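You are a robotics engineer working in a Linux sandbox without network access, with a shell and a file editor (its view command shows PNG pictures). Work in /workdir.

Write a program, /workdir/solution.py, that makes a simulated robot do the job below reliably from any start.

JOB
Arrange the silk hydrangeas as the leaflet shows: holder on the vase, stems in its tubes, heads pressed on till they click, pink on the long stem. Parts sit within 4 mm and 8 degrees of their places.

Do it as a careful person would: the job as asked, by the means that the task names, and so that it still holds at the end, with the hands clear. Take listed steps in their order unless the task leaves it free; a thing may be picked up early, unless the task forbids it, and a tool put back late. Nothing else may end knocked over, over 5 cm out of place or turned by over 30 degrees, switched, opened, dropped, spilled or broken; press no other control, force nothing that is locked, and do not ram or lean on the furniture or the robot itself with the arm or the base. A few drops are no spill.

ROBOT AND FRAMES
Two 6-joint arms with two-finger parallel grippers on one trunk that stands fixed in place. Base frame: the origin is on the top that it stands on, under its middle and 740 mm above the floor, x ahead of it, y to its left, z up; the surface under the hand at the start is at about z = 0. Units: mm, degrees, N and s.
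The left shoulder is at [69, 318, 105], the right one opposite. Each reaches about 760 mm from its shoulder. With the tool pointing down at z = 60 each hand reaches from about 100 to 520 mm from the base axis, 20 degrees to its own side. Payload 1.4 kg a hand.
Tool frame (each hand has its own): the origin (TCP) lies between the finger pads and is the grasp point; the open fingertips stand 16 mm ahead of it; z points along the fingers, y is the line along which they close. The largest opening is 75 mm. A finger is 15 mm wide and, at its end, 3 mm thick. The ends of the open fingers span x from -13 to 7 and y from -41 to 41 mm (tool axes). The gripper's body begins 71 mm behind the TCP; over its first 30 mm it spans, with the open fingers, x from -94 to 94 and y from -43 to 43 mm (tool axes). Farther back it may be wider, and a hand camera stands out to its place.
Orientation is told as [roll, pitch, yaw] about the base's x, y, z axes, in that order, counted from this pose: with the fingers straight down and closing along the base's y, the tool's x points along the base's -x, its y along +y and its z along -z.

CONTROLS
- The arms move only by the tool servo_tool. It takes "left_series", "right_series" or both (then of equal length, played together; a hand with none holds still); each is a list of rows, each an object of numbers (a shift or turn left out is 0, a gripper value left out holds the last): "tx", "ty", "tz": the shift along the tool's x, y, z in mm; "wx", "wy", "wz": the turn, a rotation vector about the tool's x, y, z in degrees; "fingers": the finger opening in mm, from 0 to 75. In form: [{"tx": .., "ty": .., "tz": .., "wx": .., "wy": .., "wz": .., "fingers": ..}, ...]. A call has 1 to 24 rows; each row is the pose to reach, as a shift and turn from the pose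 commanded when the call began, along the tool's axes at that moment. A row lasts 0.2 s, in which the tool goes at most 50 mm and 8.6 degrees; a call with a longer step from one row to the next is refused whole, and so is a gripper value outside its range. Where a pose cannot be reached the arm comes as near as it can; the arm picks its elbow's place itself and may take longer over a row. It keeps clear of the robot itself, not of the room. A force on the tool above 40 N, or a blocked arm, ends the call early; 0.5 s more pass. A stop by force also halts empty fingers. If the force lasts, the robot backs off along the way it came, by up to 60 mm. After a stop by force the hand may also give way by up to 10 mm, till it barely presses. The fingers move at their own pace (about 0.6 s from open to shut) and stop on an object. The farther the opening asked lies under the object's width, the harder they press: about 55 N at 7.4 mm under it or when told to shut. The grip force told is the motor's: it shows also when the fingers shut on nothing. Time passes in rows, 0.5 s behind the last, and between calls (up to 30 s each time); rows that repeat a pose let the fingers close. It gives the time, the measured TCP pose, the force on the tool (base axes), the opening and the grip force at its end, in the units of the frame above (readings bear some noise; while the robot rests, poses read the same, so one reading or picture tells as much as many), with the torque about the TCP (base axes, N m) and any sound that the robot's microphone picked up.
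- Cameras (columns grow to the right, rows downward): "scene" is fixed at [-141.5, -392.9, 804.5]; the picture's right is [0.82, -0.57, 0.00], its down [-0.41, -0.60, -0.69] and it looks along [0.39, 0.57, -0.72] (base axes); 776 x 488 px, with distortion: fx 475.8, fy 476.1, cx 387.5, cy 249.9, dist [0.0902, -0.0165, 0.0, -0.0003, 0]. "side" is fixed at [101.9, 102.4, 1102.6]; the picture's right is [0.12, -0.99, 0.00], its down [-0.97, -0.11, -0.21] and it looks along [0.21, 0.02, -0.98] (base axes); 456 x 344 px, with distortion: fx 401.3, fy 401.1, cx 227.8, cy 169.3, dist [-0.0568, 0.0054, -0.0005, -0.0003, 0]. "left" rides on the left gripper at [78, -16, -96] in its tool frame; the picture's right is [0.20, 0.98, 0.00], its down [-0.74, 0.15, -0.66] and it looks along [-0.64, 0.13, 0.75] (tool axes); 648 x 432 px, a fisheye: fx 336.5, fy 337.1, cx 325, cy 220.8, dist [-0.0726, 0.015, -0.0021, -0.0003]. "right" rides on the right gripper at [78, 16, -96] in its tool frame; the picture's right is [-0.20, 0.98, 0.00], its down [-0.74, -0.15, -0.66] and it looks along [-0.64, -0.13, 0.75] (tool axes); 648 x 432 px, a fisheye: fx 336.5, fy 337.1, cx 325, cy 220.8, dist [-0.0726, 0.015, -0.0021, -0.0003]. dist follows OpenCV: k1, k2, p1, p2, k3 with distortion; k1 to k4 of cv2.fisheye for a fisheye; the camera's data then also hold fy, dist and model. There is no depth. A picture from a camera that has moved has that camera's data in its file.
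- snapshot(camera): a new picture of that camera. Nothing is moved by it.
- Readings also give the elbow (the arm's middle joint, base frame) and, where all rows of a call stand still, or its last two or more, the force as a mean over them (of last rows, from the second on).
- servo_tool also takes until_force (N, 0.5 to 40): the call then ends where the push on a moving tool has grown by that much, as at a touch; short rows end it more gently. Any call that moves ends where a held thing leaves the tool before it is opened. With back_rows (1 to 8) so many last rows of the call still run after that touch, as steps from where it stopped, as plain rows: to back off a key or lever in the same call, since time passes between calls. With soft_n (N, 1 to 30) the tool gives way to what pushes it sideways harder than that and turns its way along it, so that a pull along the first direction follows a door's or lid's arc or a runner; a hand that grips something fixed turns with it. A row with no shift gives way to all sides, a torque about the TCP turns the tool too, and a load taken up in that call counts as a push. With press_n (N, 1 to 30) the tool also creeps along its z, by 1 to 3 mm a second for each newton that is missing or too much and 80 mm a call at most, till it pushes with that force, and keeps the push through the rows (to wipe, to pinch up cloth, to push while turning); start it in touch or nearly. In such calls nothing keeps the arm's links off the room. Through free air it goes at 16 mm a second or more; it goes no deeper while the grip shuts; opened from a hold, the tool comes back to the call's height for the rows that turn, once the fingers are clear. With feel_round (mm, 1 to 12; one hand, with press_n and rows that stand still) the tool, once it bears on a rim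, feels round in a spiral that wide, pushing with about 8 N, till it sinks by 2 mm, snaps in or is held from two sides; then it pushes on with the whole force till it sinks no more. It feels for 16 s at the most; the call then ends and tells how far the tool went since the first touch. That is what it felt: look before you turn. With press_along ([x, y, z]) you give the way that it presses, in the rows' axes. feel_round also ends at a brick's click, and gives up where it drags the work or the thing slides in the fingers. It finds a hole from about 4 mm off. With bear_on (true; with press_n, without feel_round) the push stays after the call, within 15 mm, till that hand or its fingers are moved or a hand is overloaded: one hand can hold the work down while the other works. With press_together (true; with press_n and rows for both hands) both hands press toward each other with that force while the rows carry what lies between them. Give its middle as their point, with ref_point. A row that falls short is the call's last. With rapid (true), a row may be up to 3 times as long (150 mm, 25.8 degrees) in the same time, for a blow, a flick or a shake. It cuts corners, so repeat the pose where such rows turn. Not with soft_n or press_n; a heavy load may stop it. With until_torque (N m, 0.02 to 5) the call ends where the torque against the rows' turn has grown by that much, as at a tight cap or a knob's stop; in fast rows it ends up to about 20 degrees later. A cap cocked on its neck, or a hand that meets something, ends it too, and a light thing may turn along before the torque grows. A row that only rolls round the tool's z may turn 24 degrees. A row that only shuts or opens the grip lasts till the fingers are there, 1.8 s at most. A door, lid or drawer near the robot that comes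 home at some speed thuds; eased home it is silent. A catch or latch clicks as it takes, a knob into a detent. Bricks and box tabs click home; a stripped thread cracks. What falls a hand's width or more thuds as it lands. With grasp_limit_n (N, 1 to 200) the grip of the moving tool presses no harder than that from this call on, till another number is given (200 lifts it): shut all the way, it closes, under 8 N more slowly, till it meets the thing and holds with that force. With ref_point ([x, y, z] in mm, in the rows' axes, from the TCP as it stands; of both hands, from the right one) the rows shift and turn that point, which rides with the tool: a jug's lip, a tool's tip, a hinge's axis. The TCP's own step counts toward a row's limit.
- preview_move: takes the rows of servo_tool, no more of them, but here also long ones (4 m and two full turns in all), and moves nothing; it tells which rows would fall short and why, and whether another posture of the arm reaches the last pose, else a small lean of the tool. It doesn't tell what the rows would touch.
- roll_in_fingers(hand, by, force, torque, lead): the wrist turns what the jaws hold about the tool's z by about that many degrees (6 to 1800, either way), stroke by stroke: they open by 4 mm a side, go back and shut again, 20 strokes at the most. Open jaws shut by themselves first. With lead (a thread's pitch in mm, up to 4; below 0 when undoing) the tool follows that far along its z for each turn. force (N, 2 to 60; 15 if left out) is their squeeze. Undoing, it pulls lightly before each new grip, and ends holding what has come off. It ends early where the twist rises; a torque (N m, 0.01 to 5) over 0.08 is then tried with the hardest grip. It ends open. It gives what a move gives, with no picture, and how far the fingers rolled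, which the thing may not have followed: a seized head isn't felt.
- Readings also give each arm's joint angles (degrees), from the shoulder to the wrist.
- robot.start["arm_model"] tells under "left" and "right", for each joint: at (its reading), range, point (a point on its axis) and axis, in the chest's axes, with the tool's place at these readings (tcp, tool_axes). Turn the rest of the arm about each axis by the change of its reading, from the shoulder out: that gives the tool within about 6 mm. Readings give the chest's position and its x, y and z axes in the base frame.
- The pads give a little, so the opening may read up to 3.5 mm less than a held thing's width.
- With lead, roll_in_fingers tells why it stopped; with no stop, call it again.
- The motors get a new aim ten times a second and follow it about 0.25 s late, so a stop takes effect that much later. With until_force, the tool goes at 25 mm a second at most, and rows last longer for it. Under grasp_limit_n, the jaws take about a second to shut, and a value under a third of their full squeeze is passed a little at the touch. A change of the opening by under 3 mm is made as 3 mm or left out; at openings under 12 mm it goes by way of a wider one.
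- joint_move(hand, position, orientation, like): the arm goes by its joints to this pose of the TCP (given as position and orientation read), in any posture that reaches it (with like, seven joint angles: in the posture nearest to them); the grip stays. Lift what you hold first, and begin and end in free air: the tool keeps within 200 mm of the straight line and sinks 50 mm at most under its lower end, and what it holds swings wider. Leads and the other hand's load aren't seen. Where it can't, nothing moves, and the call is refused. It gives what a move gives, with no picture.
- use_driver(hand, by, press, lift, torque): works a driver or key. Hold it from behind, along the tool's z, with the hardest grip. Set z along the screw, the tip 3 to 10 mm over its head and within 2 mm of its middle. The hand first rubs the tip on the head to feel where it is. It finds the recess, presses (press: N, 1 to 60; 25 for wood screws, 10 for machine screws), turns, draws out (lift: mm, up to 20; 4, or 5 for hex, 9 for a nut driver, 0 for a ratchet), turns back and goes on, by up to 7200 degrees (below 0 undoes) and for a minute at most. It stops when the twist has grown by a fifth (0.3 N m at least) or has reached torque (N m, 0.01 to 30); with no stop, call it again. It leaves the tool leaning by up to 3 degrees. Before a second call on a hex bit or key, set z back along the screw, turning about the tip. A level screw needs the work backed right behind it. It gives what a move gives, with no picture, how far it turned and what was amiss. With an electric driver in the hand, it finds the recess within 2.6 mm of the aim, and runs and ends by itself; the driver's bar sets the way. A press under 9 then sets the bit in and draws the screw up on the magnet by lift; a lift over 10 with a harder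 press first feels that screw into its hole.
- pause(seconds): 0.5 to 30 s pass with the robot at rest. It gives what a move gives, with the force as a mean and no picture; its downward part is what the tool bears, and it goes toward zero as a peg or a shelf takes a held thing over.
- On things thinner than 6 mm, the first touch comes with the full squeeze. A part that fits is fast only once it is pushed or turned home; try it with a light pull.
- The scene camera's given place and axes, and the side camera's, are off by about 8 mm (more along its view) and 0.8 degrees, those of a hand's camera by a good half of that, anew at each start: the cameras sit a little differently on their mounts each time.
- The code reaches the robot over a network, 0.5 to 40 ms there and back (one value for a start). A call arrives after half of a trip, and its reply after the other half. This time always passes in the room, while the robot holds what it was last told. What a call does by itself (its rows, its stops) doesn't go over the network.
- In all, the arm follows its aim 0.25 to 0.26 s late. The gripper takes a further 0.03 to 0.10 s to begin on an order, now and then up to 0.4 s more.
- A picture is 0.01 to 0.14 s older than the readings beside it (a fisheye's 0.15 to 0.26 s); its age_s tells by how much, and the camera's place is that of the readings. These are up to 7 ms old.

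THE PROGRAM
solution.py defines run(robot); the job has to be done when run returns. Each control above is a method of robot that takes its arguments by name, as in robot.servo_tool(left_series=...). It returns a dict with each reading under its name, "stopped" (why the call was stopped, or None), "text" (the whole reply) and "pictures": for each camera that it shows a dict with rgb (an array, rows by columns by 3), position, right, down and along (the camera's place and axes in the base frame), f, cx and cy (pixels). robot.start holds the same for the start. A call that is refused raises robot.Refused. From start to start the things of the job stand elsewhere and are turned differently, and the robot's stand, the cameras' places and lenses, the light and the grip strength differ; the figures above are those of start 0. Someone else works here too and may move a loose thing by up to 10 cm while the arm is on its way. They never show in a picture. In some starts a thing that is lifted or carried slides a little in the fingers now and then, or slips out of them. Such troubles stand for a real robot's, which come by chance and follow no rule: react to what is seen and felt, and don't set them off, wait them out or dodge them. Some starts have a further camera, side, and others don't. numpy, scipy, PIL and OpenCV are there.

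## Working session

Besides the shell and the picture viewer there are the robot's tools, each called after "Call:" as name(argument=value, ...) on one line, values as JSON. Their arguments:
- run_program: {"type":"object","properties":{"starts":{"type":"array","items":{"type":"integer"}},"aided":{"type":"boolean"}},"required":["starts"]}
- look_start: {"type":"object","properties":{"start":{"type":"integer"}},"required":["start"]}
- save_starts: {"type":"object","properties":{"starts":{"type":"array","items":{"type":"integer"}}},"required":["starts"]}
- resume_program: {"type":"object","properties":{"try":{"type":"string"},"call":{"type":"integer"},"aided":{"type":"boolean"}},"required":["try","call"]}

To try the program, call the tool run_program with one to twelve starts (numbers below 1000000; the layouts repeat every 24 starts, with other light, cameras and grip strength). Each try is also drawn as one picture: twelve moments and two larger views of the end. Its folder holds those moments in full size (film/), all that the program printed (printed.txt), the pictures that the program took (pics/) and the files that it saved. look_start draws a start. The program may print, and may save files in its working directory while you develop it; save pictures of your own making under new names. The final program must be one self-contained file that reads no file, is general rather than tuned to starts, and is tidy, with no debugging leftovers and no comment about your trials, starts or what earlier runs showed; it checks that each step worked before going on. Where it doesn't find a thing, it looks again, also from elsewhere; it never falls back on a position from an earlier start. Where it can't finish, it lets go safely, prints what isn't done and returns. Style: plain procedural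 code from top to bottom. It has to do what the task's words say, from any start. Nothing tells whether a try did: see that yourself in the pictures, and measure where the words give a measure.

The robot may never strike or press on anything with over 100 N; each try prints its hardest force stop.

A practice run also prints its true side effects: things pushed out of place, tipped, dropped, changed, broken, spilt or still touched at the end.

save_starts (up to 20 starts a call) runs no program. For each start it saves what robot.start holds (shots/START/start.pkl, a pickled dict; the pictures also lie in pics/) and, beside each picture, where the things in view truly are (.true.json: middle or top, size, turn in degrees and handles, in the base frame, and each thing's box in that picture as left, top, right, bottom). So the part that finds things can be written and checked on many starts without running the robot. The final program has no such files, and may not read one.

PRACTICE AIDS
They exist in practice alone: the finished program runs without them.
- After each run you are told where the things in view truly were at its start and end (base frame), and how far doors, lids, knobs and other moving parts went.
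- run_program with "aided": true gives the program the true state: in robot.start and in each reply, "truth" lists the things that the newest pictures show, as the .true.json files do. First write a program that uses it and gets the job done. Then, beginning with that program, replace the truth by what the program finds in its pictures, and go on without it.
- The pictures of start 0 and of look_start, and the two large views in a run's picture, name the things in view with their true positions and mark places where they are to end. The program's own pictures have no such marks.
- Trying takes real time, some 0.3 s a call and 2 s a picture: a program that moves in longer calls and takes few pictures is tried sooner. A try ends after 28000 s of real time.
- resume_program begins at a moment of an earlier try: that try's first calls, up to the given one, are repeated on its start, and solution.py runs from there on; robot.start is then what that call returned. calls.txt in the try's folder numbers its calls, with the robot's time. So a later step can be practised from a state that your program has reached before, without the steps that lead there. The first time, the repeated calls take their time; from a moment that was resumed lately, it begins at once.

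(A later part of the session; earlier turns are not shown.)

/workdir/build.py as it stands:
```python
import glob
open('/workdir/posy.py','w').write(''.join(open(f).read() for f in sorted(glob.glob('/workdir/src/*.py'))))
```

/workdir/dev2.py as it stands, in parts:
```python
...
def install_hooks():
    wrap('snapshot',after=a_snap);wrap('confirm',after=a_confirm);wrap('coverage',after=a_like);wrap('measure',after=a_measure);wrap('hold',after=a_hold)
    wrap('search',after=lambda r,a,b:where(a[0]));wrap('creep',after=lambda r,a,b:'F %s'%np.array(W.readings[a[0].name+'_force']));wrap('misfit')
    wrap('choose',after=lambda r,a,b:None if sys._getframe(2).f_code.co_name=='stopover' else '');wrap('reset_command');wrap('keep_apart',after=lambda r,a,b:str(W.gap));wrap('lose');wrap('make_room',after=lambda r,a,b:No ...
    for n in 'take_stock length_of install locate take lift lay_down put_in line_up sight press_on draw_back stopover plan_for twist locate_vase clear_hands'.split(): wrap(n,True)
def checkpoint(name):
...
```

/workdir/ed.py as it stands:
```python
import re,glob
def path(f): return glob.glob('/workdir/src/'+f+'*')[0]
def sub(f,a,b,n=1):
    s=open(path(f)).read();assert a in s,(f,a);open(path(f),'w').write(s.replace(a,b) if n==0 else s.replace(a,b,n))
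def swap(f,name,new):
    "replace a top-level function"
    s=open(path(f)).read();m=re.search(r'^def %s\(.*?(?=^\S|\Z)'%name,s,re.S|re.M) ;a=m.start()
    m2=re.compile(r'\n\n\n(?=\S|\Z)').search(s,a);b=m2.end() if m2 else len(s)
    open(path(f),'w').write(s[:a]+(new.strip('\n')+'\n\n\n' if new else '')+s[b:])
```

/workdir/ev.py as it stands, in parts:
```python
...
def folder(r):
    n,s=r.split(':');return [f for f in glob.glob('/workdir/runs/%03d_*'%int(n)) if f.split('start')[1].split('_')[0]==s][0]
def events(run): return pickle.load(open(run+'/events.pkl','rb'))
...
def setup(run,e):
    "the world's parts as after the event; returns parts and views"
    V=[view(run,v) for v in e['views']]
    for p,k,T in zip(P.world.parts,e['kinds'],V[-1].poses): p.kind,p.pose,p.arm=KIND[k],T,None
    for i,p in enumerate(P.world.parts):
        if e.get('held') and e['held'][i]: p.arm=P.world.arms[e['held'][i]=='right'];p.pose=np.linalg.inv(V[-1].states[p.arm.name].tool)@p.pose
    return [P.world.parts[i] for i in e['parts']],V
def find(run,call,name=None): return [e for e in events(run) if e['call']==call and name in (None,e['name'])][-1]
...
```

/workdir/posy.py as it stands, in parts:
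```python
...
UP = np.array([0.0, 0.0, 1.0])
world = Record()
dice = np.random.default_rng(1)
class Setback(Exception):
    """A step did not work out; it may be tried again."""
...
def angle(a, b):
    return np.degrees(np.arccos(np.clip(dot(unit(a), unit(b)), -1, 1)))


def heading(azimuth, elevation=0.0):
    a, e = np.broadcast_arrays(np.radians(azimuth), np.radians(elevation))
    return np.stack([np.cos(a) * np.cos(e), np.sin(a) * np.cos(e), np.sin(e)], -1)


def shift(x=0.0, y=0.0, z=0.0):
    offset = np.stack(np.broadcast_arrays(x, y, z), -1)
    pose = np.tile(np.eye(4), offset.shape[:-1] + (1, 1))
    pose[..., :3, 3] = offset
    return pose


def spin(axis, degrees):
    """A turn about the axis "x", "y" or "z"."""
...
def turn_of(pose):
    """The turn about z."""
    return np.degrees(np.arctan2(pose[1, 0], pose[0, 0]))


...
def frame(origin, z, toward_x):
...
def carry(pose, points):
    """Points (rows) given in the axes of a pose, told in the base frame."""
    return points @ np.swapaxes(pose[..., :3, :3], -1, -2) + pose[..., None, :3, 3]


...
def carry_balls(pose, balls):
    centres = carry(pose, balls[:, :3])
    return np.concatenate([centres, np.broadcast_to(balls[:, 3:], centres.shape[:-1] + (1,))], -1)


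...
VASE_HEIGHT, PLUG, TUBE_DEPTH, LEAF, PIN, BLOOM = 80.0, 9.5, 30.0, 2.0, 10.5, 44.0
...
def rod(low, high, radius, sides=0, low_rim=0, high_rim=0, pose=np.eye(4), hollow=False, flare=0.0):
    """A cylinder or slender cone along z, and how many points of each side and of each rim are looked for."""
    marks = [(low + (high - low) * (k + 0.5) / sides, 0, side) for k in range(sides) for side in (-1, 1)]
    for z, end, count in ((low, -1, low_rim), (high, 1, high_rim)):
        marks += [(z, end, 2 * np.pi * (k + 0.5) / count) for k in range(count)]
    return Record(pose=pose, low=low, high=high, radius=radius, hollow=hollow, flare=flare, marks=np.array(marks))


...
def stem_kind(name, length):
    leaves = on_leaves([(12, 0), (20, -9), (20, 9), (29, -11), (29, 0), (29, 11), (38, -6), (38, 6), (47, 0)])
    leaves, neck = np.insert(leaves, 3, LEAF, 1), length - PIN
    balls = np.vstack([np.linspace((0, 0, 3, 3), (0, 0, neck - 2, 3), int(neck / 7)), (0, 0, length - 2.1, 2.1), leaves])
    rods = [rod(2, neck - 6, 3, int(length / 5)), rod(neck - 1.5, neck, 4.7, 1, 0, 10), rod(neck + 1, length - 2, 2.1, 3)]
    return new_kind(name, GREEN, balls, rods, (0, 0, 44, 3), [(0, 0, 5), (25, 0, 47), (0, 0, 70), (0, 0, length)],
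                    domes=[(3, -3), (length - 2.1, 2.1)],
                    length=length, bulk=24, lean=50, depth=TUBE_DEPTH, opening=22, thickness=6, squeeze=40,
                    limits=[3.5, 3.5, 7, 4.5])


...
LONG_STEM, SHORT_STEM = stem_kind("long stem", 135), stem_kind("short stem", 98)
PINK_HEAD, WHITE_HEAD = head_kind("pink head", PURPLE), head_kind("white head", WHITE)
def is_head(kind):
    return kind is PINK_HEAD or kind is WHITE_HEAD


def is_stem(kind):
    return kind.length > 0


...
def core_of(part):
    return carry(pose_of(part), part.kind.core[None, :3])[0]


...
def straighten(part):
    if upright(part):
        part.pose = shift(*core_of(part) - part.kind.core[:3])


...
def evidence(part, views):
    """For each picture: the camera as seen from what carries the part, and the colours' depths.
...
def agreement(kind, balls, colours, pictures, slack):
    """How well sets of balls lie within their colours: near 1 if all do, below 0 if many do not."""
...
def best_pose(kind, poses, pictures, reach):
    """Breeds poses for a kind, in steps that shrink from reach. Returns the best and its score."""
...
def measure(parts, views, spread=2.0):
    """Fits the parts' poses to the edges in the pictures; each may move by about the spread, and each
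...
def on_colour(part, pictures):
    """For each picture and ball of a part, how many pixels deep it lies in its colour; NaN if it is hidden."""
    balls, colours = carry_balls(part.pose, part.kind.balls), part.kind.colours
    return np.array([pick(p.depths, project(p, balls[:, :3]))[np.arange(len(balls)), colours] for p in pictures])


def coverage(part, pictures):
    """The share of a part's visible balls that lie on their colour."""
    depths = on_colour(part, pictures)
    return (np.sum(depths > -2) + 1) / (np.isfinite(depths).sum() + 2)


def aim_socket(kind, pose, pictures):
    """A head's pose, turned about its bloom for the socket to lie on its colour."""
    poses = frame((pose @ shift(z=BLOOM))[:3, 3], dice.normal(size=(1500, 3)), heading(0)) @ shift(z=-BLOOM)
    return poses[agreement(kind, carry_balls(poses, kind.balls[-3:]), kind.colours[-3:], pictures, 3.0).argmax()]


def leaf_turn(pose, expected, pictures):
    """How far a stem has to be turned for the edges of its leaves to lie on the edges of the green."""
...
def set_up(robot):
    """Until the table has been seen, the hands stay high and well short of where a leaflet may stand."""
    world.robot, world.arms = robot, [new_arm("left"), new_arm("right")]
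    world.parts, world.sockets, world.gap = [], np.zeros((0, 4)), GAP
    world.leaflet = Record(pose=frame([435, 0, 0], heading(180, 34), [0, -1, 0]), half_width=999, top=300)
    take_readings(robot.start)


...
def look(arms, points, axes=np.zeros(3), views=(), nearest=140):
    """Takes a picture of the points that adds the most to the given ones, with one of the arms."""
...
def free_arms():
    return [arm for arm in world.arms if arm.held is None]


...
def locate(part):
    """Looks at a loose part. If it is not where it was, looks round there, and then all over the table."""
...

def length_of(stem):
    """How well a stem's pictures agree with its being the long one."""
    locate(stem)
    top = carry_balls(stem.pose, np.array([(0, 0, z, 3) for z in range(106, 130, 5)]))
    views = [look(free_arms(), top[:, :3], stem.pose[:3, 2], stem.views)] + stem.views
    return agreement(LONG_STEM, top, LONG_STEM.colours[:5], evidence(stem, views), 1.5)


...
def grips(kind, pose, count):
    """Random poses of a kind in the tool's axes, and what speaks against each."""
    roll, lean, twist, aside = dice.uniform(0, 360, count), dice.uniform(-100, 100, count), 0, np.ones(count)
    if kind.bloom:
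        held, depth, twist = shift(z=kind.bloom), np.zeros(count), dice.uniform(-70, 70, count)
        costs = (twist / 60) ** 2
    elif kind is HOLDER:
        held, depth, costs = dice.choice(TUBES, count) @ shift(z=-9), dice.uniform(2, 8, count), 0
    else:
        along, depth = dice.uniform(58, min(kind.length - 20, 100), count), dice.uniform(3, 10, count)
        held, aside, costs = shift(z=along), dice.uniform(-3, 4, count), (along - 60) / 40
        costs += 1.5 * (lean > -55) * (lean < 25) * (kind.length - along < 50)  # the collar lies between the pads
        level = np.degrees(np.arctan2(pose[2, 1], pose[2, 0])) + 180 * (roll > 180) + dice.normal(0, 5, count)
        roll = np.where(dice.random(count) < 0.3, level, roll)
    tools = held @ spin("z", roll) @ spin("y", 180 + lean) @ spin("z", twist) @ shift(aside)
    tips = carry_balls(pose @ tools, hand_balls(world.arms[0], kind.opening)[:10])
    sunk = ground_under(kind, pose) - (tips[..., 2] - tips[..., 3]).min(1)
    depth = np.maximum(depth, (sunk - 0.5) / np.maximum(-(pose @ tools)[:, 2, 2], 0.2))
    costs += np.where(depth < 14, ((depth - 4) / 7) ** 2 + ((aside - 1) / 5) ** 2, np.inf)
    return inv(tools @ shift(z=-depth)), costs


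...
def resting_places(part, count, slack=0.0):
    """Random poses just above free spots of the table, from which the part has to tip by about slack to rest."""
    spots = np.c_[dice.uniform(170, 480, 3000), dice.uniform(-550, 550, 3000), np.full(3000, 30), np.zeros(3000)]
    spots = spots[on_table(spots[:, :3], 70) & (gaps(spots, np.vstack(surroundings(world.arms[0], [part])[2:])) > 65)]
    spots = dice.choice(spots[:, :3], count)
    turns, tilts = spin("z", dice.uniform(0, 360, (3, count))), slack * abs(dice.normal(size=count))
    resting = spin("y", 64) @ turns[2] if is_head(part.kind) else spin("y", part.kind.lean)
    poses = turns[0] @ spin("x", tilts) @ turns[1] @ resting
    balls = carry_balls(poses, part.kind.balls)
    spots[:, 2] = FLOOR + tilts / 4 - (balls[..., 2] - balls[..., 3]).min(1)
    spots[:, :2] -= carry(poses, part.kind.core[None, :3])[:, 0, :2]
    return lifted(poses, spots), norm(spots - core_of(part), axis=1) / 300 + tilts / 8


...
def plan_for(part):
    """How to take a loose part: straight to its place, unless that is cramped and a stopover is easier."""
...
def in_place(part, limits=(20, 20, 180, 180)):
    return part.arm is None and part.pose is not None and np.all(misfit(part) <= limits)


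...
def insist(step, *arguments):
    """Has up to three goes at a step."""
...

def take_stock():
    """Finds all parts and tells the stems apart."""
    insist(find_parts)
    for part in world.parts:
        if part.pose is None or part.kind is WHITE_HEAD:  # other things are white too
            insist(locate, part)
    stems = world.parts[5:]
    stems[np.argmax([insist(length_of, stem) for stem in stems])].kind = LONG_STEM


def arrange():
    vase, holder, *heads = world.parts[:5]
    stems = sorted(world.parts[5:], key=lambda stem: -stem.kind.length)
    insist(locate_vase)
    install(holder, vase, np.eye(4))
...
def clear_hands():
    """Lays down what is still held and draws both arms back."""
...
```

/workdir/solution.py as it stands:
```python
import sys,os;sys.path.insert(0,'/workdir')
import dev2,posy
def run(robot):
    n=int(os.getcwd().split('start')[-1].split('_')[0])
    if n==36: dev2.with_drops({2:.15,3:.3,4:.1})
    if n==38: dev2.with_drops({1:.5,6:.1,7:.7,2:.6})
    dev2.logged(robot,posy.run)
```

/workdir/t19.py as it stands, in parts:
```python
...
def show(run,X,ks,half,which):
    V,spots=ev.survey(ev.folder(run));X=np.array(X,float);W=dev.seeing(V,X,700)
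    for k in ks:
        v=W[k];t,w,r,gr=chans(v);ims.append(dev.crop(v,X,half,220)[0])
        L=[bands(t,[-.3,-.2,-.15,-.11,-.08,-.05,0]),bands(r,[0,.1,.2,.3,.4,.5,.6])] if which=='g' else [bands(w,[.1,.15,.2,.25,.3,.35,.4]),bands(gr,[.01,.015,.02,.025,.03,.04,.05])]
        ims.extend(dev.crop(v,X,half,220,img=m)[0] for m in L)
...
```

```bash
cd /workdir && PYTHONPATH=/workdir python - <<'E'
from ed import *
swap('46','confirm','''
def guesses_for(part, pictures, reach):
    """Poses to fit a part's outline from: where it is thought to be, and where its colours lie.

    These tell little about where a head's socket points, or which way round a stem lies on the table.
    """
    kind = part.kind
    guesses = [part.pose, best_pose(kind, part.pose[None], pictures, reach)[0]]
    if reach > 4 and is_head(kind):
        guesses.append(aim_socket(kind, guesses[1], pictures))
    if reach > 4 and is_stem(kind) and part.arm is None and core_of(part)[2] < 80:
        flipped = guesses[1] @ shift(z=np.arange(80, 110, 7)) @ spin("x", 180)
        guesses.append(best_pose(kind, flipped, pictures, reach)[0])
    return guesses


def confirm(part, views, reach=5.0):
    """Whether the pictures show the part about where it is thought to be; if so, it is measured.

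    A head's outline is that of its socket, which one picture alone need not show.
    """
    kind, before, pictures, options = part.kind, part.pose, evidence(part, views), []
    for part.pose in guesses_for(part, pictures, reach):
        straighten(part)
        measure([part], views)
        pose = part.pose @ spin("z", leaf_turn(part.pose, before, pictures) if is_stem(kind) else 0)
        if is_head(kind):  # it is round, so it keeps the turn that it was given
            pose = pose @ spin("z", -turn_of(inv(before) @ pose))
            part.fit *= np.any(on_colour(part, pictures)[:, -3:] > 0)
        score = agreement(kind, carry_balls(pose, kind.balls), kind.colours, pictures, 2.0)
        options.append((part.fit + 0.3 * score - 0.03 * len(options), part.fit, pose))
    part.merit, part.fit, part.pose = max(options, key=lambda option: option[0])
    found = coverage(part, pictures) > (0.45 if part.fit > 0.6 else 0.6)
    found &= (part.fit > 0.25 or len(views) == 1) if is_head(kind) else part.fit > 0.42
    part.pose, part.views = part.pose if found else before, views
    return found
''')
swap('65','length_of','''
def identify(stem):
    """Tells whether a stem is long or short, with a further picture that shows well beyond both its ends."""
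    locate(stem)
    ends = carry(stem.pose, np.outer([-35, 47, 130], UP))
    views, readings = stem.views + [look(free_arms(), ends, stem.pose[:3, 2], stem.views)], []
    for stem.kind in (LONG_STEM, SHORT_STEM):
        if confirm(stem, views):
            readings.append((stem.merit, stem.kind, stem.pose))
    if not readings:
        raise Setback("a stem has moved")
    _, stem.kind, stem.pose = max(readings, key=lambda reading: reading[0])
''')
swap('90','take_stock','''
def take_stock():
    """Finds all parts and tells the stems apart."""
    insist(find_parts)
    for part in world.parts:
        if part.pose is None or part.kind is WHITE_HEAD:  # other things are white too
            insist(locate, part)
    for _ in range(3):
        for stem in world.parts[5:]:
            insist(identify, stem)
        if sum(part.kind is LONG_STEM for part in world.parts) == 1:
            return
    raise Setback("the long stem cannot be told from the short ones")
''')
sub('70','resting = spin("y", 64) @ turns[2] if','resting = spin("y", dice.uniform(64, 115, count)) @ turns[2] if')
sub('45','''    balls = np.vstack([np.linspace((0, 0, 3, 3), (0, 0, neck - 2, 3), int(neck / 7)), (0, 0, length - 2.1, 2.1), leaves])
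    rods = [rod(2, neck - 6, 3, int(length / 5)), rod(neck - 1.5, neck, 4.7, 1, 0, 10), rod(neck + 1, length - 2, 2.1, 3)]
''','''    shaft = np.linspace((0, 0, 3, 3), (0, 0, neck - 2, 3), int(neck / 7))
    balls = np.vstack([shaft, (0, 0, length - 2.1, 2.1), leaves])
    rods = [rod(2, neck - 6, 3, int(length / 5)), rod(neck - 1.5, neck, 4.7, 1, 0, 10),
            rod(neck + 1, length - 2, 2.1, 3)]
''')
E
sed -i "s/take_stock length_of/take_stock identify/" dev2.py; python build.py; awk 'length>120' posy.py
cat > t51.py <<'E'
"offline plans for a tumbled head"
import sys,ev,time,numpy as np,posy as P
from posy import *
np.set_printoptions(precision=1,suppress=True,linewidth=200)
run=ev.folder('27:36');ev.world(run);e=ev.find(run,2227,'confirm');(part,),V=ev.setup(run,e);part.tried=[];b=part.pose
for p in world.parts:
    if p.support is not None if hasattr(p,'support') else 0: pass
for trial in range(int(sys.argv[1])):
    part.pose=b if trial<2 else frame(core_of(Record(pose=b,arm=None,kind=part.kind))+[dice.uniform(-150,30),dice.uniform(-200,200),0],heading(dice.uniform(0,360),dice.uniform(-90,20)),heading(0))@shift(z=-BLOOM)
    out=['%s tilt %.0f'%(core_of(part),angle(part.pose[:3,2],UP))];t=time.time()
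    for _ in range(4):
        try: plan=plan_for(part)
        except Setback: out.append('x');continue
        out.append('%s %.1f -> %s tilt %.0f'%(plan.arm.name,plan.cost,plan.goal[:3,3],angle(plan.goal[:3,2],UP)));part.pose=plan.goal
        if plan.goal[2,3]>120: break
    print(' | '.join(out),'%.0fs'%(time.time()-t),flush=True)
E
python t51.py 10
```

```text
Traceback (most recent call last):
  File "/workdir/t51.py", line 12, in <module>
    try: plan=plan_for(part)
              ~~~~~~~~^^^^^^
  File "/workdir/posy.py", line 1550, in plan_for
    plan = choose(part, part.pose, *seats(part, 20000))
                                    ~~~~~^^^^^^^^^^^^^
  File "/workdir/posy.py", line 1440, in seats
    seat = part.support.pose @ part.seat
           ^^^^^^^^^^^^
AttributeError: 'types.SimpleNamespace' object has no attribute 'support'
```

```bash
cd /workdir && python - <<'E'
s=open('t51.py').read()
s=s.replace("""for p in world.parts:
    if p.support is not None if hasattr(p,'support') else 0: pass
""","""stem=[p for p in world.parts if p.kind is SHORT_STEM][0];part.support,part.seat=stem,shift(z=98-PIN)
""")
open('t51.py','w').write(s)
E
python t51.py 10
```

```text
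[ 421.8 -119.7   34.6] tilt 177 | x | x | x | x 64s
[ 421.8 -119.7   34.6] tilt 177 | x | x | x | x 64s
[ 403.8 -154.    34.6] tilt 117 | left 3.1 -> [404.  160.9 175.1] tilt 20 2s
[ 382.5 -253.4   34.6] tilt 174 | x | x | x | x 78s
[379.2 -50.   34.6] tilt 153 | x | x | x | x 99s
[ 367.  -221.1   34.6] tilt 146 | left 6.3 -> [339.8 -11.2  48.3] tilt 101 | right 2.5 -> [404.  160.9 175.1] tilt 20 15s
[344.8 -65.7  34.6] tilt 174 | x | x | x | x 62s
[ 449.7 -263.3   34.6] tilt 146 | right 4.8 -> [ 259.6 -428.8   32.8] tilt 81 | right 2.5 -> [404.  160.9 175.1] tilt 20 22s
[ 371.  -103.9   34.6] tilt 96 | right 2.7 -> [404.  160.9 175.1] tilt 20 3s
[ 346.8 -309.    34.6] tilt 132 | right 3.8 -> [ 337.4 -228.6   34.3] tilt 86 | right 2.4 -> [404.  160.9 175.1] tilt 20 11s
```

```bash
cd /workdir && PYTHONPATH=/workdir python - <<'E'
from ed import *
sub('70','''        costs = (twist / 60) ** 2
''','''        costs, lean = (twist / 60) ** 2, lean * (1.6 if pose[2, 2] < -0.6 else 1)  # it may be upside down
''')
E
python build.py; python t51.py 10
```

```text
[ 421.8 -119.7   34.6] tilt 177 | right 4.4 -> [ 396.5 -304.1   54. ] tilt 111 | right 2.6 -> [404.  160.9 175.1] tilt 20 8s
[ 421.8 -119.7   34.6] tilt 177 | right 4.4 -> [211.4 -93.5  52.2] tilt 110 | right 3.1 -> [404.  160.9 175.1] tilt 20 16s
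[445.3  60.6  34.6] tilt 166 | right 4.7 -> [232.3 205.5  38.3] tilt 91 | left 2.6 -> [404.  160.9 175.1] tilt 20 13s
[ 415.5 -131.4   34.6] tilt 103 | right 3.4 -> [404.  160.9 175.1] tilt 20 7s
[ 448.7 -289.4   34.6] tilt 72 | right 3.7 -> [404.  160.9 175.1] tilt 20 7s
[ 448.1 -277.7   34.6] tilt 133 | right 3.6 -> [ 445.1 -369.9   47.2] tilt 101 | right 2.7 -> [404.  160.9 175.1] tilt 20 21s
[ 306.7 -157.2   34.6] tilt 135 | right 4.1 -> [404.  160.9 175.1] tilt 20 3s
[ 438.5 -221.3   34.6] tilt 149 | right 3.9 -> [ 366.1 -251.4   52.8] tilt 111 | right 2.8 -> [404.  160.9 175.1] tilt 20 11s
[ 383.4 -294.2   34.6] tilt 91 | right 3.4 -> [404.  160.9 175.1] tilt 20 4s
[395.6 -54.6  34.6] tilt 159 | right 4.1 -> [ 323.5 -233.1   56.9] tilt 115 | right 2.9 -> [404.  160.9 175.1] tilt 20 8s
```

```bash
cd /workdir && cat src/40_cal.py; python -m pyflakes posy.py 2>&1 | head
```

```text
# ---------------------------------------------------------------- calibration

def keypoints(view):
    sift = cv2.SIFT_create(nfeatures=1500, contrastThreshold=0.012)
    mask = cv2.erode(view.clear.astype(np.uint8), np.ones((15, 15)))
    keys, words = sift.detectAndCompute(cv2.cvtColor(view.rgb, cv2.COLOR_RGB2GRAY), mask)
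    if len(keys) < 2:
        return np.tile(UP, (2, 1)), np.zeros((2, 128), np.float32)
    pixels = np.array([key.pt for key in keys]) - 0.25
    return rays(view, pixels), np.sqrt(words / words.sum(1, keepdims=True))


def matches(view_a, view_b, keys_a, keys_b):
    """Index pairs of keypoints that look alike and fit one relative pose of the two cameras."""
    alike = keys_a[1] @ keys_b[1].T
    i, j = np.arange(len(alike)), alike.argmax(1)
    best, good = alike[i, j], alike.argmax(0)[j] == i
    alike[i, j] = 0
    a, b = keys_a[0], keys_b[0][j]
    across = np.cross(a @ view_a.camera[:3, :3].T, b @ view_b.camera[:3, :3].T)
    good &= (1 - best < 0.64 * (1 - alike.max(1))) & (angle(a, b) > 1)
    good &= abs(across @ unit(view_b.camera[:3, 3] - view_a.camera[:3, 3])) < 0.15
    if good.sum() < 12:
        return []
    a, b = a[good], b[good]
    _, fits = cv2.findEssentialMat(a[:, :2] / a[:, 2:], b[:, :2] / b[:, 2:], np.eye(3),
                                   cv2.USAC_MAGSAC, 0.999, 1.2 / view_a.focal[0])
    if fits is None or fits.sum() < 10:
        return []
    return np.c_[i, j][good][fits.ravel() > 0]


def landmarks(views):
    """Spots seen in three pictures or more: their rough places, and each sighting's view, spot and ray."""
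    keys = [keypoints(view) for view in views]
    first = np.cumsum([0] + [len(k[0]) for k in keys])
    pairs = np.array([pair + first[[a, b]] for a in range(len(views)) for b in range(a)
                      for pair in matches(views[a], views[b], keys[a], keys[b])]).reshape(-1, 2)
    graph = sparse.coo_matrix((np.ones(len(pairs)), pairs.T), shape=(first[-1], first[-1]))
    label = sparse.csgraph.connected_components(graph, directed=False)[1]
    owner, ray = np.repeat(np.arange(len(views)), np.diff(first)), np.vstack([k[0] for k in keys])
    cameras = np.array([view.camera for view in views])
    spots, sightings = [], []
    for group in np.flatnonzero(np.bincount(label) >= 3):
        members = np.flatnonzero(label == group)
        members = members[np.bincount(owner[members])[owner[members]] == 1]
        if len(members) < 3:
            continue
        eyes = cameras[owner[members], :3, 3]
        ways = np.einsum("nij,nj->ni", cameras[owner[members], :3, :3], ray[members])
        across = np.eye(3) - ways[:, :, None] * ways[:, None]
        spot = np.linalg.solve(across.sum(0) + 1e-9 * np.eye(3), np.einsum("nij,nj->i", across, eyes))
        depth = dot(spot - eyes, ways)
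        if depth.min() > 60 and depth.max() < 1500:
            sightings += [(member, len(spots)) for member in members]
            spots.append(spot)
    if len(spots) < 100:
        raise Setback("the pictures show too little to calibrate the arms")
    members, which = np.array(sightings).T
    return np.array(spots), owner[members], which, ray[members]


def calibrate(views):
    """Bundle adjustment of both arms' calibrations and of the landmarks, which it returns."""
    spots, owner, which, ray = landmarks(views)
    sideways = unit(np.cross(ray, [0, 1, 0]))
    sideways = np.stack([sideways, np.cross(ray, sideways)], 1) * views[0].focal[0]
    usual = np.r_[USUAL.ravel(), USUAL.ravel(), np.zeros(6 * len(views))]
    spread = np.r_[SPREAD.ravel(), SPREAD.ravel(), np.full(6 * len(views), 0.07)]
    x = usual.copy()
    slots = np.array([np.r_[30 * (view.arm.side < 0) + np.arange(30), 60 + 6 * k + np.arange(6)]
                      for k, view in enumerate(views)])
    columns = np.repeat(np.c_[slots[owner], len(x) + 3 * which[:, None] + np.arange(3)], 2, 0)
    for tolerance in np.r_[np.geomspace(40, 0.7, 14), [0.7] * 4]:
        tried = x[slots][:, None] + 1e-3 * np.eye(37, 36, -1)
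        cameras = np.array([camera_pose(view.arm, t[:, :30].reshape(-1, 5, 6),
                                        view.states[view.arm.name].q + t[:, 30:], view.states[view.arm.name].pull)
                            for view, t in zip(views, tried)])
        slopes = to_step(inv(cameras[:, :1]) @ cameras[:, 1:]) / 1e-3
        turns = cameras[owner, 0, :3, :3]
        seen = np.einsum("nji,nj->ni", turns, spots[which] - cameras[owner, 0, :3, 3])
        way = unit(seen)
        miss = np.einsum("nij,nj->ni", sideways, way)
        weight = (dot(way, ray) > 0.5) / (1 + dot(miss, miss) / (2 * tolerance) ** 2) / (0.6 * tolerance)
        by_seen = (sideways - miss[:, :, None] * way[:, None]) * (weight / norm(seen, axis=1))[:, None, None]
        by_camera = np.concatenate([-by_seen, np.radians(np.cross(by_seen, seen[:, None]))], 2)
        block = np.concatenate([by_camera @ slopes[owner].swapaxes(1, 2), by_seen @ turns.swapaxes(1, 2)], 2)
        jacobian = sparse.csr_matrix((block.ravel(), columns.ravel(), 39 * np.arange(len(columns) + 1)),
                                     shape=(len(columns), len(x) + spots.size))
        stiffness = np.r_[spread ** -2.0, np.full(spots.size, 1e-5)]
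        gradient = jacobian.T @ (miss * weight[:, None]).ravel()
        gradient[:len(x)] += (x - usual) / spread ** 2
        step = spsolve((jacobian.T @ jacobian + sparse.diags(stiffness)).tocsc(), -gradient,
                       permc_spec="MMD_AT_PLUS_A")
        x += step[:len(x)]
        spots += np.clip(step[len(x):].reshape(-1, 3), -200, 200)
    for arm, calibration in zip(world.arms, x[:60].reshape(2, 5, 6)):
        arm.calibration = calibration
    for view in views:
        develop(view)
    return spots[np.bincount(which, norm(miss, axis=1) < 1.2) >= 3]
python3.13: No module named pyflakes
```

```bash
cd /workdir && PYTHONPATH=/workdir python - <<'E'
from ed import *
swap('90','run','''
def not_done():
    """The names of the parts that have not been seen or heard to get into their places, or have left them since."""
    return [part.kind.name for part in world.parts[1:]
            if not (part.done and (part.clicked or in_place(part, (20, 20, 10, 180))))]


def run(robot):
    set_up(robot)
    try:
        take_stock()
        arrange()
    except (Setback, ValueError) as trouble:
        print(f"Giving up: {trouble}.")
    clear_hands()
    left = not_done() if world.parts else ["all parts"]
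    print("Not in place: " + ", ".join(left) + "." if left else "The posy is finished.")
''')
s=open(path('90')).read().rstrip('\n')+'\n';open(path('90'),'w').write(s)
E
python build.py; awk 'length>120' posy.py; tail -30 posy.py; python - <<'E'
import ast,re
s=open('/workdir/posy.py').read();t=ast.parse(s)
names=[n.name for n in t.body if isinstance(n,ast.FunctionDef)]
for n in t.body:
    if isinstance(n,ast.Assign):
        for x in ast.walk(n.targets[0]):
            if isinstance(x,ast.Name): names.append(x.id)
print('unused:',[n for n in names if len(re.findall(r'\b%s\b'%n,s))<2]); print('dups',[n for n in set(names) if names.count(n)>1])
E
cat > t52.py <<'E'
"redo identify's two-kind confirms on logged views"
import sys,ev,numpy as np,posy as P
from posy import *
for r in sys.argv[1:]:
    run=ev.folder(r);ev.world(run);seen=set()
    for e in ev.events(run):
        if e['name']!='confirm' or 'stem' not in e['kinds'][e['parts'][0]] or e['parts'][0] in seen or len(e['views'])<2: continue
        seen.add(e['parts'][0]);(stem,),V=ev.setup(run,e);b=stem.pose
        out=[confirm(stem,V)]
        for stem.kind in (LONG_STEM,SHORT_STEM): out.append('%s %s %.2f tilt %.0f'%(stem.kind.name,confirm(stem,V),stem.merit,angle(stem.pose[:3,2],UP)))
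        print(r,e['call'],out,flush=True)
        if len(seen)==3: break
E
python t52.py 27:22 26:31 26:43
```

```text
def clear_hands():
    """Lays down what is still held and draws both arms back."""
    for arm in world.arms * 2:
        try:
            take_breath()
            if arm.held is not None:
                lay_down(arm.held)
            park(arm)
        except Setback as setback:
            print(f"While clearing the hands: {setback}.")


def not_done():
    """The names of the parts that have not been seen or heard to get into their places, or have left them since."""
    return [part.kind.name for part in world.parts[1:]
            if not (part.done and (part.clicked or in_place(part, (20, 20, 10, 180))))]


def run(robot):
    set_up(robot)
    try:
        take_stock()
        arrange()
    except (Setback, ValueError) as trouble:
        print(f"Giving up: {trouble}.")
    clear_hands()
    left = not_done() if world.parts else ["all parts"]
    print("Not in place: " + ", ".join(left) + "." if left else "The posy is finished.")
unused: ['run']
dups []
27:22 138 [np.True_, 'long stem True 0.66 tilt 50', 'short stem True 1.10 tilt 50']
27:22 151 [np.True_, 'long stem True 0.68 tilt 123', 'short stem True 1.03 tilt 57']
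27:22 162 [np.True_, 'long stem True 1.07 tilt 117', 'short stem True 0.93 tilt 117']
26:31 136 [np.True_, 'long stem True 0.57 tilt 70', 'short stem True 1.00 tilt 70']
26:31 149 [np.True_, 'long stem True 0.63 tilt 48', 'short stem True 1.05 tilt 48']
26:31 160 [np.True_, 'long stem True 1.07 tilt 117', 'short stem True 0.82 tilt 117']
26:43 138 [np.True_, 'long stem True 0.66 tilt 90', 'short stem True 1.08 tilt 89']
26:43 149 [np.True_, 'long stem True 1.11 tilt 49', 'short stem True 0.88 tilt 131']
26:43 162 [np.True_, 'long stem True 0.63 tilt 47', 'short stem True 1.02 tilt 47']
```

```bash
cd /workdir && PYTHONPATH=/workdir python - <<'E'
from ed import *
swap('65','identify','''
def identify(stem):
    """Tells whether a stem is long or short, with a further picture that shows well beyond both its ends."""
    locate(stem)
    pose, readings = stem.pose, []
    views = stem.views + [look(free_arms(), carry(pose, np.outer([-35, 47, 130], UP)), pose[:3, 2], stem.views)]
    for kind in (LONG_STEM, SHORT_STEM):
        stem.kind, stem.pose = kind, pose
        if confirm(stem, views):
            readings.append((stem.merit, kind, stem.pose))
    if not readings:
        raise Setback("a stem has moved")
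    _, stem.kind, stem.pose = max(readings, key=lambda reading: reading[0])
''')
E
python build.py; awk 'length>120' posy.py; cp posy.py solution.py; cp posy.py tmp/v1.py; python -c "import solution"
```

```text
(no output)
```

Call:
run_program(starts=[262,252,254,247,255,242,246,249])

```text
start 262: the program ran to its end; ended at 1134 s after 512 calls; force stops 0; side effects: none; picture: runs/028_start262/film.png
truly, at the start (base frame, mm): posy vase middle [380.0, 207.0, 40.0], turned 2.0 degrees; stem holder middle [264.0, -87.0, 35.0], turned 171.0 degrees; long flower stem middle [428.0, 253.0, 14.0], turned 111.0 degrees; short flower stem middle [238.0, 598.0, 20.0], turned 92.0 degrees; short flower stem middle [213.0, 409.0, 26.0], turned -100.0 degrees; hydrangea head middle [283.0, -225.0, 56.0], turned -88.0 degrees; hydrangea head middle [399.0, -96.0, 56.0], turned -88.0 degrees; hydrangea head middle [403.0, -221.0, 56.0], turned -88.0 degrees; parts board middle [341.0, -158.0, 15.0], turned -88.0 degrees; parts board middle [334.0, 447.0, 17.0], turned -109.0 degrees; leaflet middle [628.0, 161.0, 133.0], turned -88.0 degrees
truly, at the end (base frame, mm): posy vase middle [380.0, 207.0, 40.0], turned 2.0 degrees; stem holder middle [380.0, 207.0, 97.0], turned -89.0 degrees; long flower stem middle [428.0, 253.0, 14.0], turned 111.0 degrees; short flower stem middle [238.0, 598.0, 20.0], turned 92.0 degrees; short flower stem middle [213.0, 409.0, 26.0], turned -100.0 degrees; hydrangea head middle [283.0, -225.0, 56.0], turned -88.0 degrees; hydrangea head middle [399.0, -96.0, 56.0], turned -88.0 degrees; hydrangea head middle [403.0, -221.0, 56.0], turned -88.0 degrees; parts board middle [334.0, 447.0, 17.0], turned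 -109.0 degrees; parts board middle [341.0, -158.0, 15.0], turned -88.0 degrees
truly, parts that move: hall door lever turns from 0 (shut) to 40 (open) degrees: -0 at the start, -0 to -0 on the way, -0 at the end
Trying again: no grip brings the long stem to its place.
Trying again: no grip brings the long stem to its place.
Trying again: no grip brings the long stem to its place.
Trying again: no grip brings the long stem to its place.
Trying again: no grip brings the long stem to its place.
Trying again: no grip brings the long stem to its place.
Trying again: no grip brings the long stem to its place.
Trying again: no grip brings the long stem to its place.
Trying again: no grip brings the long stem to its place.
Trying again: no grip brings the long stem to its place.
Trying again: no grip brings the long stem to its place.
Trying again: no grip brings the long stem to its place.
Trying again: no grip brings the long stem to its place.
Trying again: no grip brings the long stem to its place.
Giving up: the long stem does not get into its place.
Not in place: pink head, white head, white head, short stem, short stem, long stem.

start 252: the program ran to its end; ended at 1998 s after 1303 calls; force stops 0; side effects: none; picture: runs/028_start252/film.png
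truly, at the start (base frame, mm): posy vase middle [351.0, 186.0, 40.0], turned -24.0 degrees; stem holder middle [189.0, -191.0, 27.0], turned -8.0 degrees; long flower stem middle [360.0, 353.0, 38.0], turned -151.0 degrees; short flower stem middle [245.0, 471.0, 27.0], turned 167.0 degrees; short flower stem middle [170.0, 374.0, 20.0], turned 156.0 degrees; hydrangea head middle [302.0, -204.0, 56.0], turned -87.0 degrees; hydrangea head middle [416.0, -74.0, 56.0], turned -87.0 degrees; hydrangea head middle [422.0, -199.0, 56.0], turned -87.0 degrees; parts board middle [323.0, 442.0, 17.0], turned -89.0 degrees; parts board middle [359.0, -136.0, 15.0], turned -87.0 degrees; leaflet middle [632.0, 192.0, 133.0], turned -91.0 degrees
truly, at the end (base frame, mm): posy vase middle [351.0, 186.0, 40.0], turned -24.0 degrees; stem holder middle [351.0, 186.0, 97.0], turned 34.0 degrees; long flower stem middle [405.0, 191.0, 151.0], turned 9.0 degrees; short flower stem middle [330.0, 143.0, 134.0], turned -112.0 degrees; short flower stem middle [325.0, 227.0, 133.0], turned 122.0 degrees; hydrangea head middle [419.0, 193.0, 244.0], turned -86.0 degrees; hydrangea head middle [320.0, 232.0, 210.0], turned -103.0 degrees; hydrangea head middle [326.0, 137.0, 210.0], turned 14.0 degrees; parts board middle [323.0, 442.0, 17.0], turned -89.0 degrees; parts board middle [359.0, -136.0, 15.0], turned -88.0 degrees
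truly, parts that move: hall door lever turns from 0 (shut) to 40 (open) degrees: -0 at the start, -0 to -0 on the way, -0 at the end
Trying again: the holder is not where it should be.
Trying again: the white head has missed the pin.
The posy is finished.

start 254: the program ran to its end; ended at 1645 s after 1083 calls; force stops 0; side effects: none; picture: runs/028_start254/film.png
truly, at the start (base frame, mm): posy vase middle [349.0, 178.0, 40.0], turned 166.0 degrees; stem holder middle [211.0, -138.0, 31.0], turned -163.0 degrees; long flower stem middle [383.0, 370.0, 38.0], turned 167.0 degrees; short flower stem middle [199.0, 307.0, 19.0], turned -81.0 degrees; short flower stem middle [271.0, 432.0, 27.0], turned -83.0 degrees; hydrangea head middle [298.0, -158.0, 56.0], turned -88.0 degrees; hydrangea head middle [413.0, -29.0, 56.0], turned -88.0 degrees; hydrangea head middle [418.0, -154.0, 56.0], turned -88.0 degrees; parts board middle [355.0, 423.0, 17.0], turned -87.0 degrees; parts board middle [356.0, -91.0, 15.0], turned -88.0 degrees; leaflet middle [625.0, 179.0, 133.0], turned -90.0 degrees
truly, at the end (base frame, mm): posy vase middle [349.0, 178.0, 40.0], turned 166.0 degrees; stem holder middle [349.0, 178.0, 97.0], turned -86.0 degrees; long flower stem middle [403.0, 179.0, 151.0], turned 1.0 degrees; short flower stem middle [327.0, 135.0, 133.0], turned -116.0 degrees; short flower stem middle [324.0, 219.0, 133.0], turned 120.0 degrees; hydrangea head middle [417.0, 181.0, 244.0], turned -79.0 degrees; hydrangea head middle [319.0, 224.0, 210.0], turned -102.0 degrees; hydrangea head middle [325.0, 128.0, 210.0], turned -78.0 degrees; parts board middle [355.0, 423.0, 17.0], turned -87.0 degrees
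truly, parts that move: hall door lever turns from 0 (shut) to 40 (open) degrees: -0 at the start, -0 to -0 on the way, -0 at the end
The posy is finished.

start 247: the program ran to its end; ended at 2112 s after 1368 calls; force stops 0; side effects: none; picture: runs/028_start247/film.png
truly, at the start (base frame, mm): posy vase middle [352.0, 211.0, 40.0], turned 88.0 degrees; stem holder middle [301.0, -94.0, 33.0], turned -125.0 degrees; long flower stem middle [241.0, 636.0, 14.0], turned -31.0 degrees; short flower stem middle [217.0, 509.0, 21.0], turned 19.0 degrees; short flower stem middle [286.0, 420.0, 31.0], turned 147.0 degrees; hydrangea head middle [346.0, -261.0, 56.0], turned -101.0 degrees; hydrangea head middle [488.0, -162.0, 56.0], turned -101.0 degrees; hydrangea head middle [463.0, -285.0, 56.0], turned -101.0 degrees; parts board middle [417.0, -209.0, 15.0], turned -101.0 degrees; parts board middle [353.0, 457.0, 17.0], turned -92.0 degrees; leaflet middle [606.0, 194.0, 133.0], turned -92.0 degrees
truly, at the end (base frame, mm): posy vase middle [352.0, 211.0, 40.0], turned 88.0 degrees; stem holder middle [353.0, 210.0, 97.0], turned -93.0 degrees; long flower stem middle [407.0, 205.0, 151.0], turned -7.0 degrees; short flower stem middle [333.0, 254.0, 134.0], turned 113.0 degrees; short flower stem middle [324.0, 171.0, 133.0], turned -127.0 degrees; hydrangea head middle [421.0, 206.0, 244.0], turned -43.0 degrees; hydrangea head middle [322.0, 164.0, 210.0], turned -71.0 degrees; hydrangea head middle [328.0, 259.0, 210.0], turned -91.0 degrees; parts board middle [353.0, 457.0, 17.0], turned -92.0 degrees; parts board middle [417.0, -209.0, 15.0], turned -101.0 degrees
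truly, parts that move: hall door lever turns from 0 (shut) to 40 (open) degrees: -0 at the start, -0 to -0 on the way, -0 at the end
Trying again: the long stem does not go in.
Trying again: the fingers missed the white head.
Trying again: the white head does not go in.
The posy is finished.

start 255: the program ran to its end; ended at 1826 s after 1212 calls; force stops 0; side effects: none; picture: runs/028_start255/film.png
truly, at the start (base frame, mm): posy vase middle [376.0, -86.0, 40.0], turned 98.0 degrees; stem holder middle [194.0, -314.0, 27.0], turned -137.0 degrees; long flower stem middle [447.0, 97.0, 14.0], turned 93.0 degrees; short flower stem middle [327.0, 371.0, 24.0], turned -57.0 degrees; short flower stem middle [292.0, 161.0, 24.0], turned 125.0 degrees; hydrangea head middle [299.0, -435.0, 56.0], turned -87.0 degrees; hydrangea head middle [412.0, -303.0, 56.0], turned -87.0 degrees; hydrangea head middle [419.0, -428.0, 56.0], turned -87.0 degrees; parts board middle [327.0, 279.0, 17.0], turned -86.0 degrees; parts board middle [355.0, -367.0, 15.0], turned -87.0 degrees; leaflet middle [619.0, -27.0, 133.0], turned -92.0 degrees
truly, at the end (base frame, mm): posy vase middle [376.0, -86.0, 40.0], turned 98.0 degrees; stem holder middle [376.0, -86.0, 97.0], turned -91.0 degrees; long flower stem middle [430.0, -90.0, 151.0], turned -6.0 degrees; short flower stem middle [354.0, -43.0, 133.0], turned 118.0 degrees; short flower stem middle [351.0, -127.0, 133.0], turned -118.0 degrees; hydrangea head middle [444.0, -89.0, 244.0], turned -53.0 degrees; hydrangea head middle [347.0, -133.0, 210.0], turned -56.0 degrees; hydrangea head middle [350.0, -37.0, 210.0], turned -28.0 degrees; parts board middle [327.0, 279.0, 17.0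], turned -86.0 degrees; parts board middle [355.0, -367.0, 15.0], turned -87.0 degrees
Trying again: the short stem lies badly in the fingers.
The posy is finished.

start 242: the program ran to its end; ended at 1725 s after 1100 calls; force stops 0; side effects: none; picture: runs/028_start242/film.png
truly, at the start (base frame, mm): posy vase middle [331.0, 190.0, 40.0], turned -24.0 degrees; stem holder middle [254.0, -95.0, 35.0], turned -123.0 degrees; long flower stem middle [404.0, 512.0, 38.0], turned 132.0 degrees; short flower stem middle [272.0, 557.0, 21.0], turned -97.0 degrees; short flower stem middle [205.0, 359.0, 20.0], turned 151.0 degrees; hydrangea head middle [304.0, -191.0, 56.0], turned -83.0 degrees; hydrangea head middle [407.0, -52.0, 56.0], turned -83.0 degrees; hydrangea head middle [423.0, -176.0, 56.0], turned -83.0 degrees; parts board middle [354.0, 416.0, 17.0], turned -89.0 degrees; parts board middle [355.0, -119.0, 15.0], turned -83.0 degrees; leaflet middle [623.0, 199.0, 133.0], turned -88.0 degrees
truly, at the end (base frame, mm): posy vase middle [331.0, 190.0, 40.0], turned -24.0 degrees; stem holder middle [331.0, 190.0, 97.0], turned -88.0 degrees; long flower stem middle [386.0, 192.0, 151.0], turned 5.0 degrees; short flower stem middle [306.0, 231.0, 133.0], turned 124.0 degrees; short flower stem middle [309.0, 147.0, 133.0], turned -114.0 degrees; hydrangea head middle [400.0, 193.0, 244.0], turned -32.0 degrees; hydrangea head middle [301.0, 237.0, 210.0], turned -74.0 degrees; hydrangea head middle [306.0, 141.0, 210.0], turned -50.0 degrees; parts board middle [354.0, 416.0, 17.0], turned -89.0 degrees
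truly, parts that move: hall door lever turns from 0 (shut) to 40 (open) degrees: -0 at the start, -0 to -0 on the way, -0 at the end
Trying again: the short stem lies badly in the fingers.
The posy is finished.

start 246: the program ran to its end; ended at 1656 s after 1089 calls; force stops 0; side effects: none; picture: runs/028_start246/film.png
truly, at the start (base frame, mm): posy vase middle [313.0, 177.0, 40.0], turned 149.0 degrees; stem holder middle [179.0, -148.0, 35.0], turned -171.0 degrees; long flower stem middle [429.0, 259.0, 31.0], turned -78.0 degrees; short flower stem middle [239.0, 403.0, 27.0], turned -99.0 degrees; short flower stem middle [287.0, 325.0, 27.0], turned 17.0 degrees; hydrangea head middle [229.0, -280.0, 56.0], turned -93.0 degrees; hydrangea head middle [355.0, -162.0, 56.0], turned -93.0 degrees; hydrangea head middle [349.0, -286.0, 56.0], turned -93.0 degrees; parts board middle [292.0, -218.0, 15.0], turned -93.0 degrees; parts board middle [306.0, 420.0, 17.0], turned -89.0 degrees; leaflet middle [575.0, 131.0, 133.0], turned -88.0 degrees
truly, at the end (base frame, mm): posy vase middle [313.0, 177.0, 40.0], turned 149.0 degrees; stem holder middle [312.0, 178.0, 97.0], turned -87.0 degrees; long flower stem middle [367.0, 177.0, 151.0], turned -1.0 degrees; short flower stem middle [291.0, 134.0, 133.0], turned -113.0 degrees; short flower stem middle [286.0, 218.0, 133.0], turned 125.0 degrees; hydrangea head middle [381.0, 180.0, 244.0], turned -32.0 degrees; hydrangea head middle [281.0, 223.0, 210.0], turned -77.0 degrees; hydrangea head middle [288.0, 128.0, 210.0], turned -25.0 degrees; parts board middle [306.0, 420.0, 17.0], turned -89.0 degrees; parts board middle [292.0, -218.0, 15.0], turned -93.0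 degrees
truly, parts that move: hall door lever turns from 0 (shut) to 40 (open) degrees: -0 at the start, -0 to -0 on the way, -0 at the end
The posy is finished.

start 249: the program ran to its end; ended at 1803 s after 1218 calls; force stops 0; side effects: none; picture: runs/028_start249/film.png
truly, at the start (base frame, mm): posy vase middle [370.0, 207.0, 40.0], turned -108.0 degrees; stem holder middle [235.0, -39.0, 35.0], turned 158.0 degrees; long flower stem middle [417.0, 617.0, 21.0], turned 86.0 degrees; short flower stem middle [235.0, 622.0, 20.0], turned 101.0 degrees; short flower stem middle [223.0, 379.0, 24.0], turned 62.0 degrees; hydrangea head middle [261.0, -153.0, 56.0], turned -97.0 degrees; hydrangea head middle [395.0, -43.0, 56.0], turned -97.0 degrees; hydrangea head middle [380.0, -167.0, 56.0], turned -97.0 degrees; parts board middle [343.0, 466.0, 17.0], turned -102.0 degrees; parts board middle [329.0, -95.0, 15.0], turned -97.0 degrees; leaflet middle [615.0, 163.0, 133.0], turned -90.0 degrees
truly, at the end (base frame, mm): posy vase middle [370.0, 207.0, 40.0], turned -108.0 degrees; stem holder middle [370.0, 207.0, 97.0], turned -86.0 degrees; long flower stem middle [424.0, 212.0, 151.0], turned 8.0 degrees; short flower stem middle [345.0, 248.0, 133.0], turned 122.0 degrees; short flower stem middle [348.0, 164.0, 133.0], turned -115.0 degrees; hydrangea head middle [438.0, 213.0, 244.0], turned -8.0 degrees; hydrangea head middle [339.0, 253.0, 210.0], turned -62.0 degrees; hydrangea head middle [346.0, 157.0, 210.0], turned -94.0 degrees; parts board middle [343.0, 466.0, 17.0], turned -102.0 degrees
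truly, parts that move: hall door lever turns from 0 (shut) to 40 (open) degrees: -0 at the start, -0 to -0 on the way, -0 at the end
The posy is finished.
```

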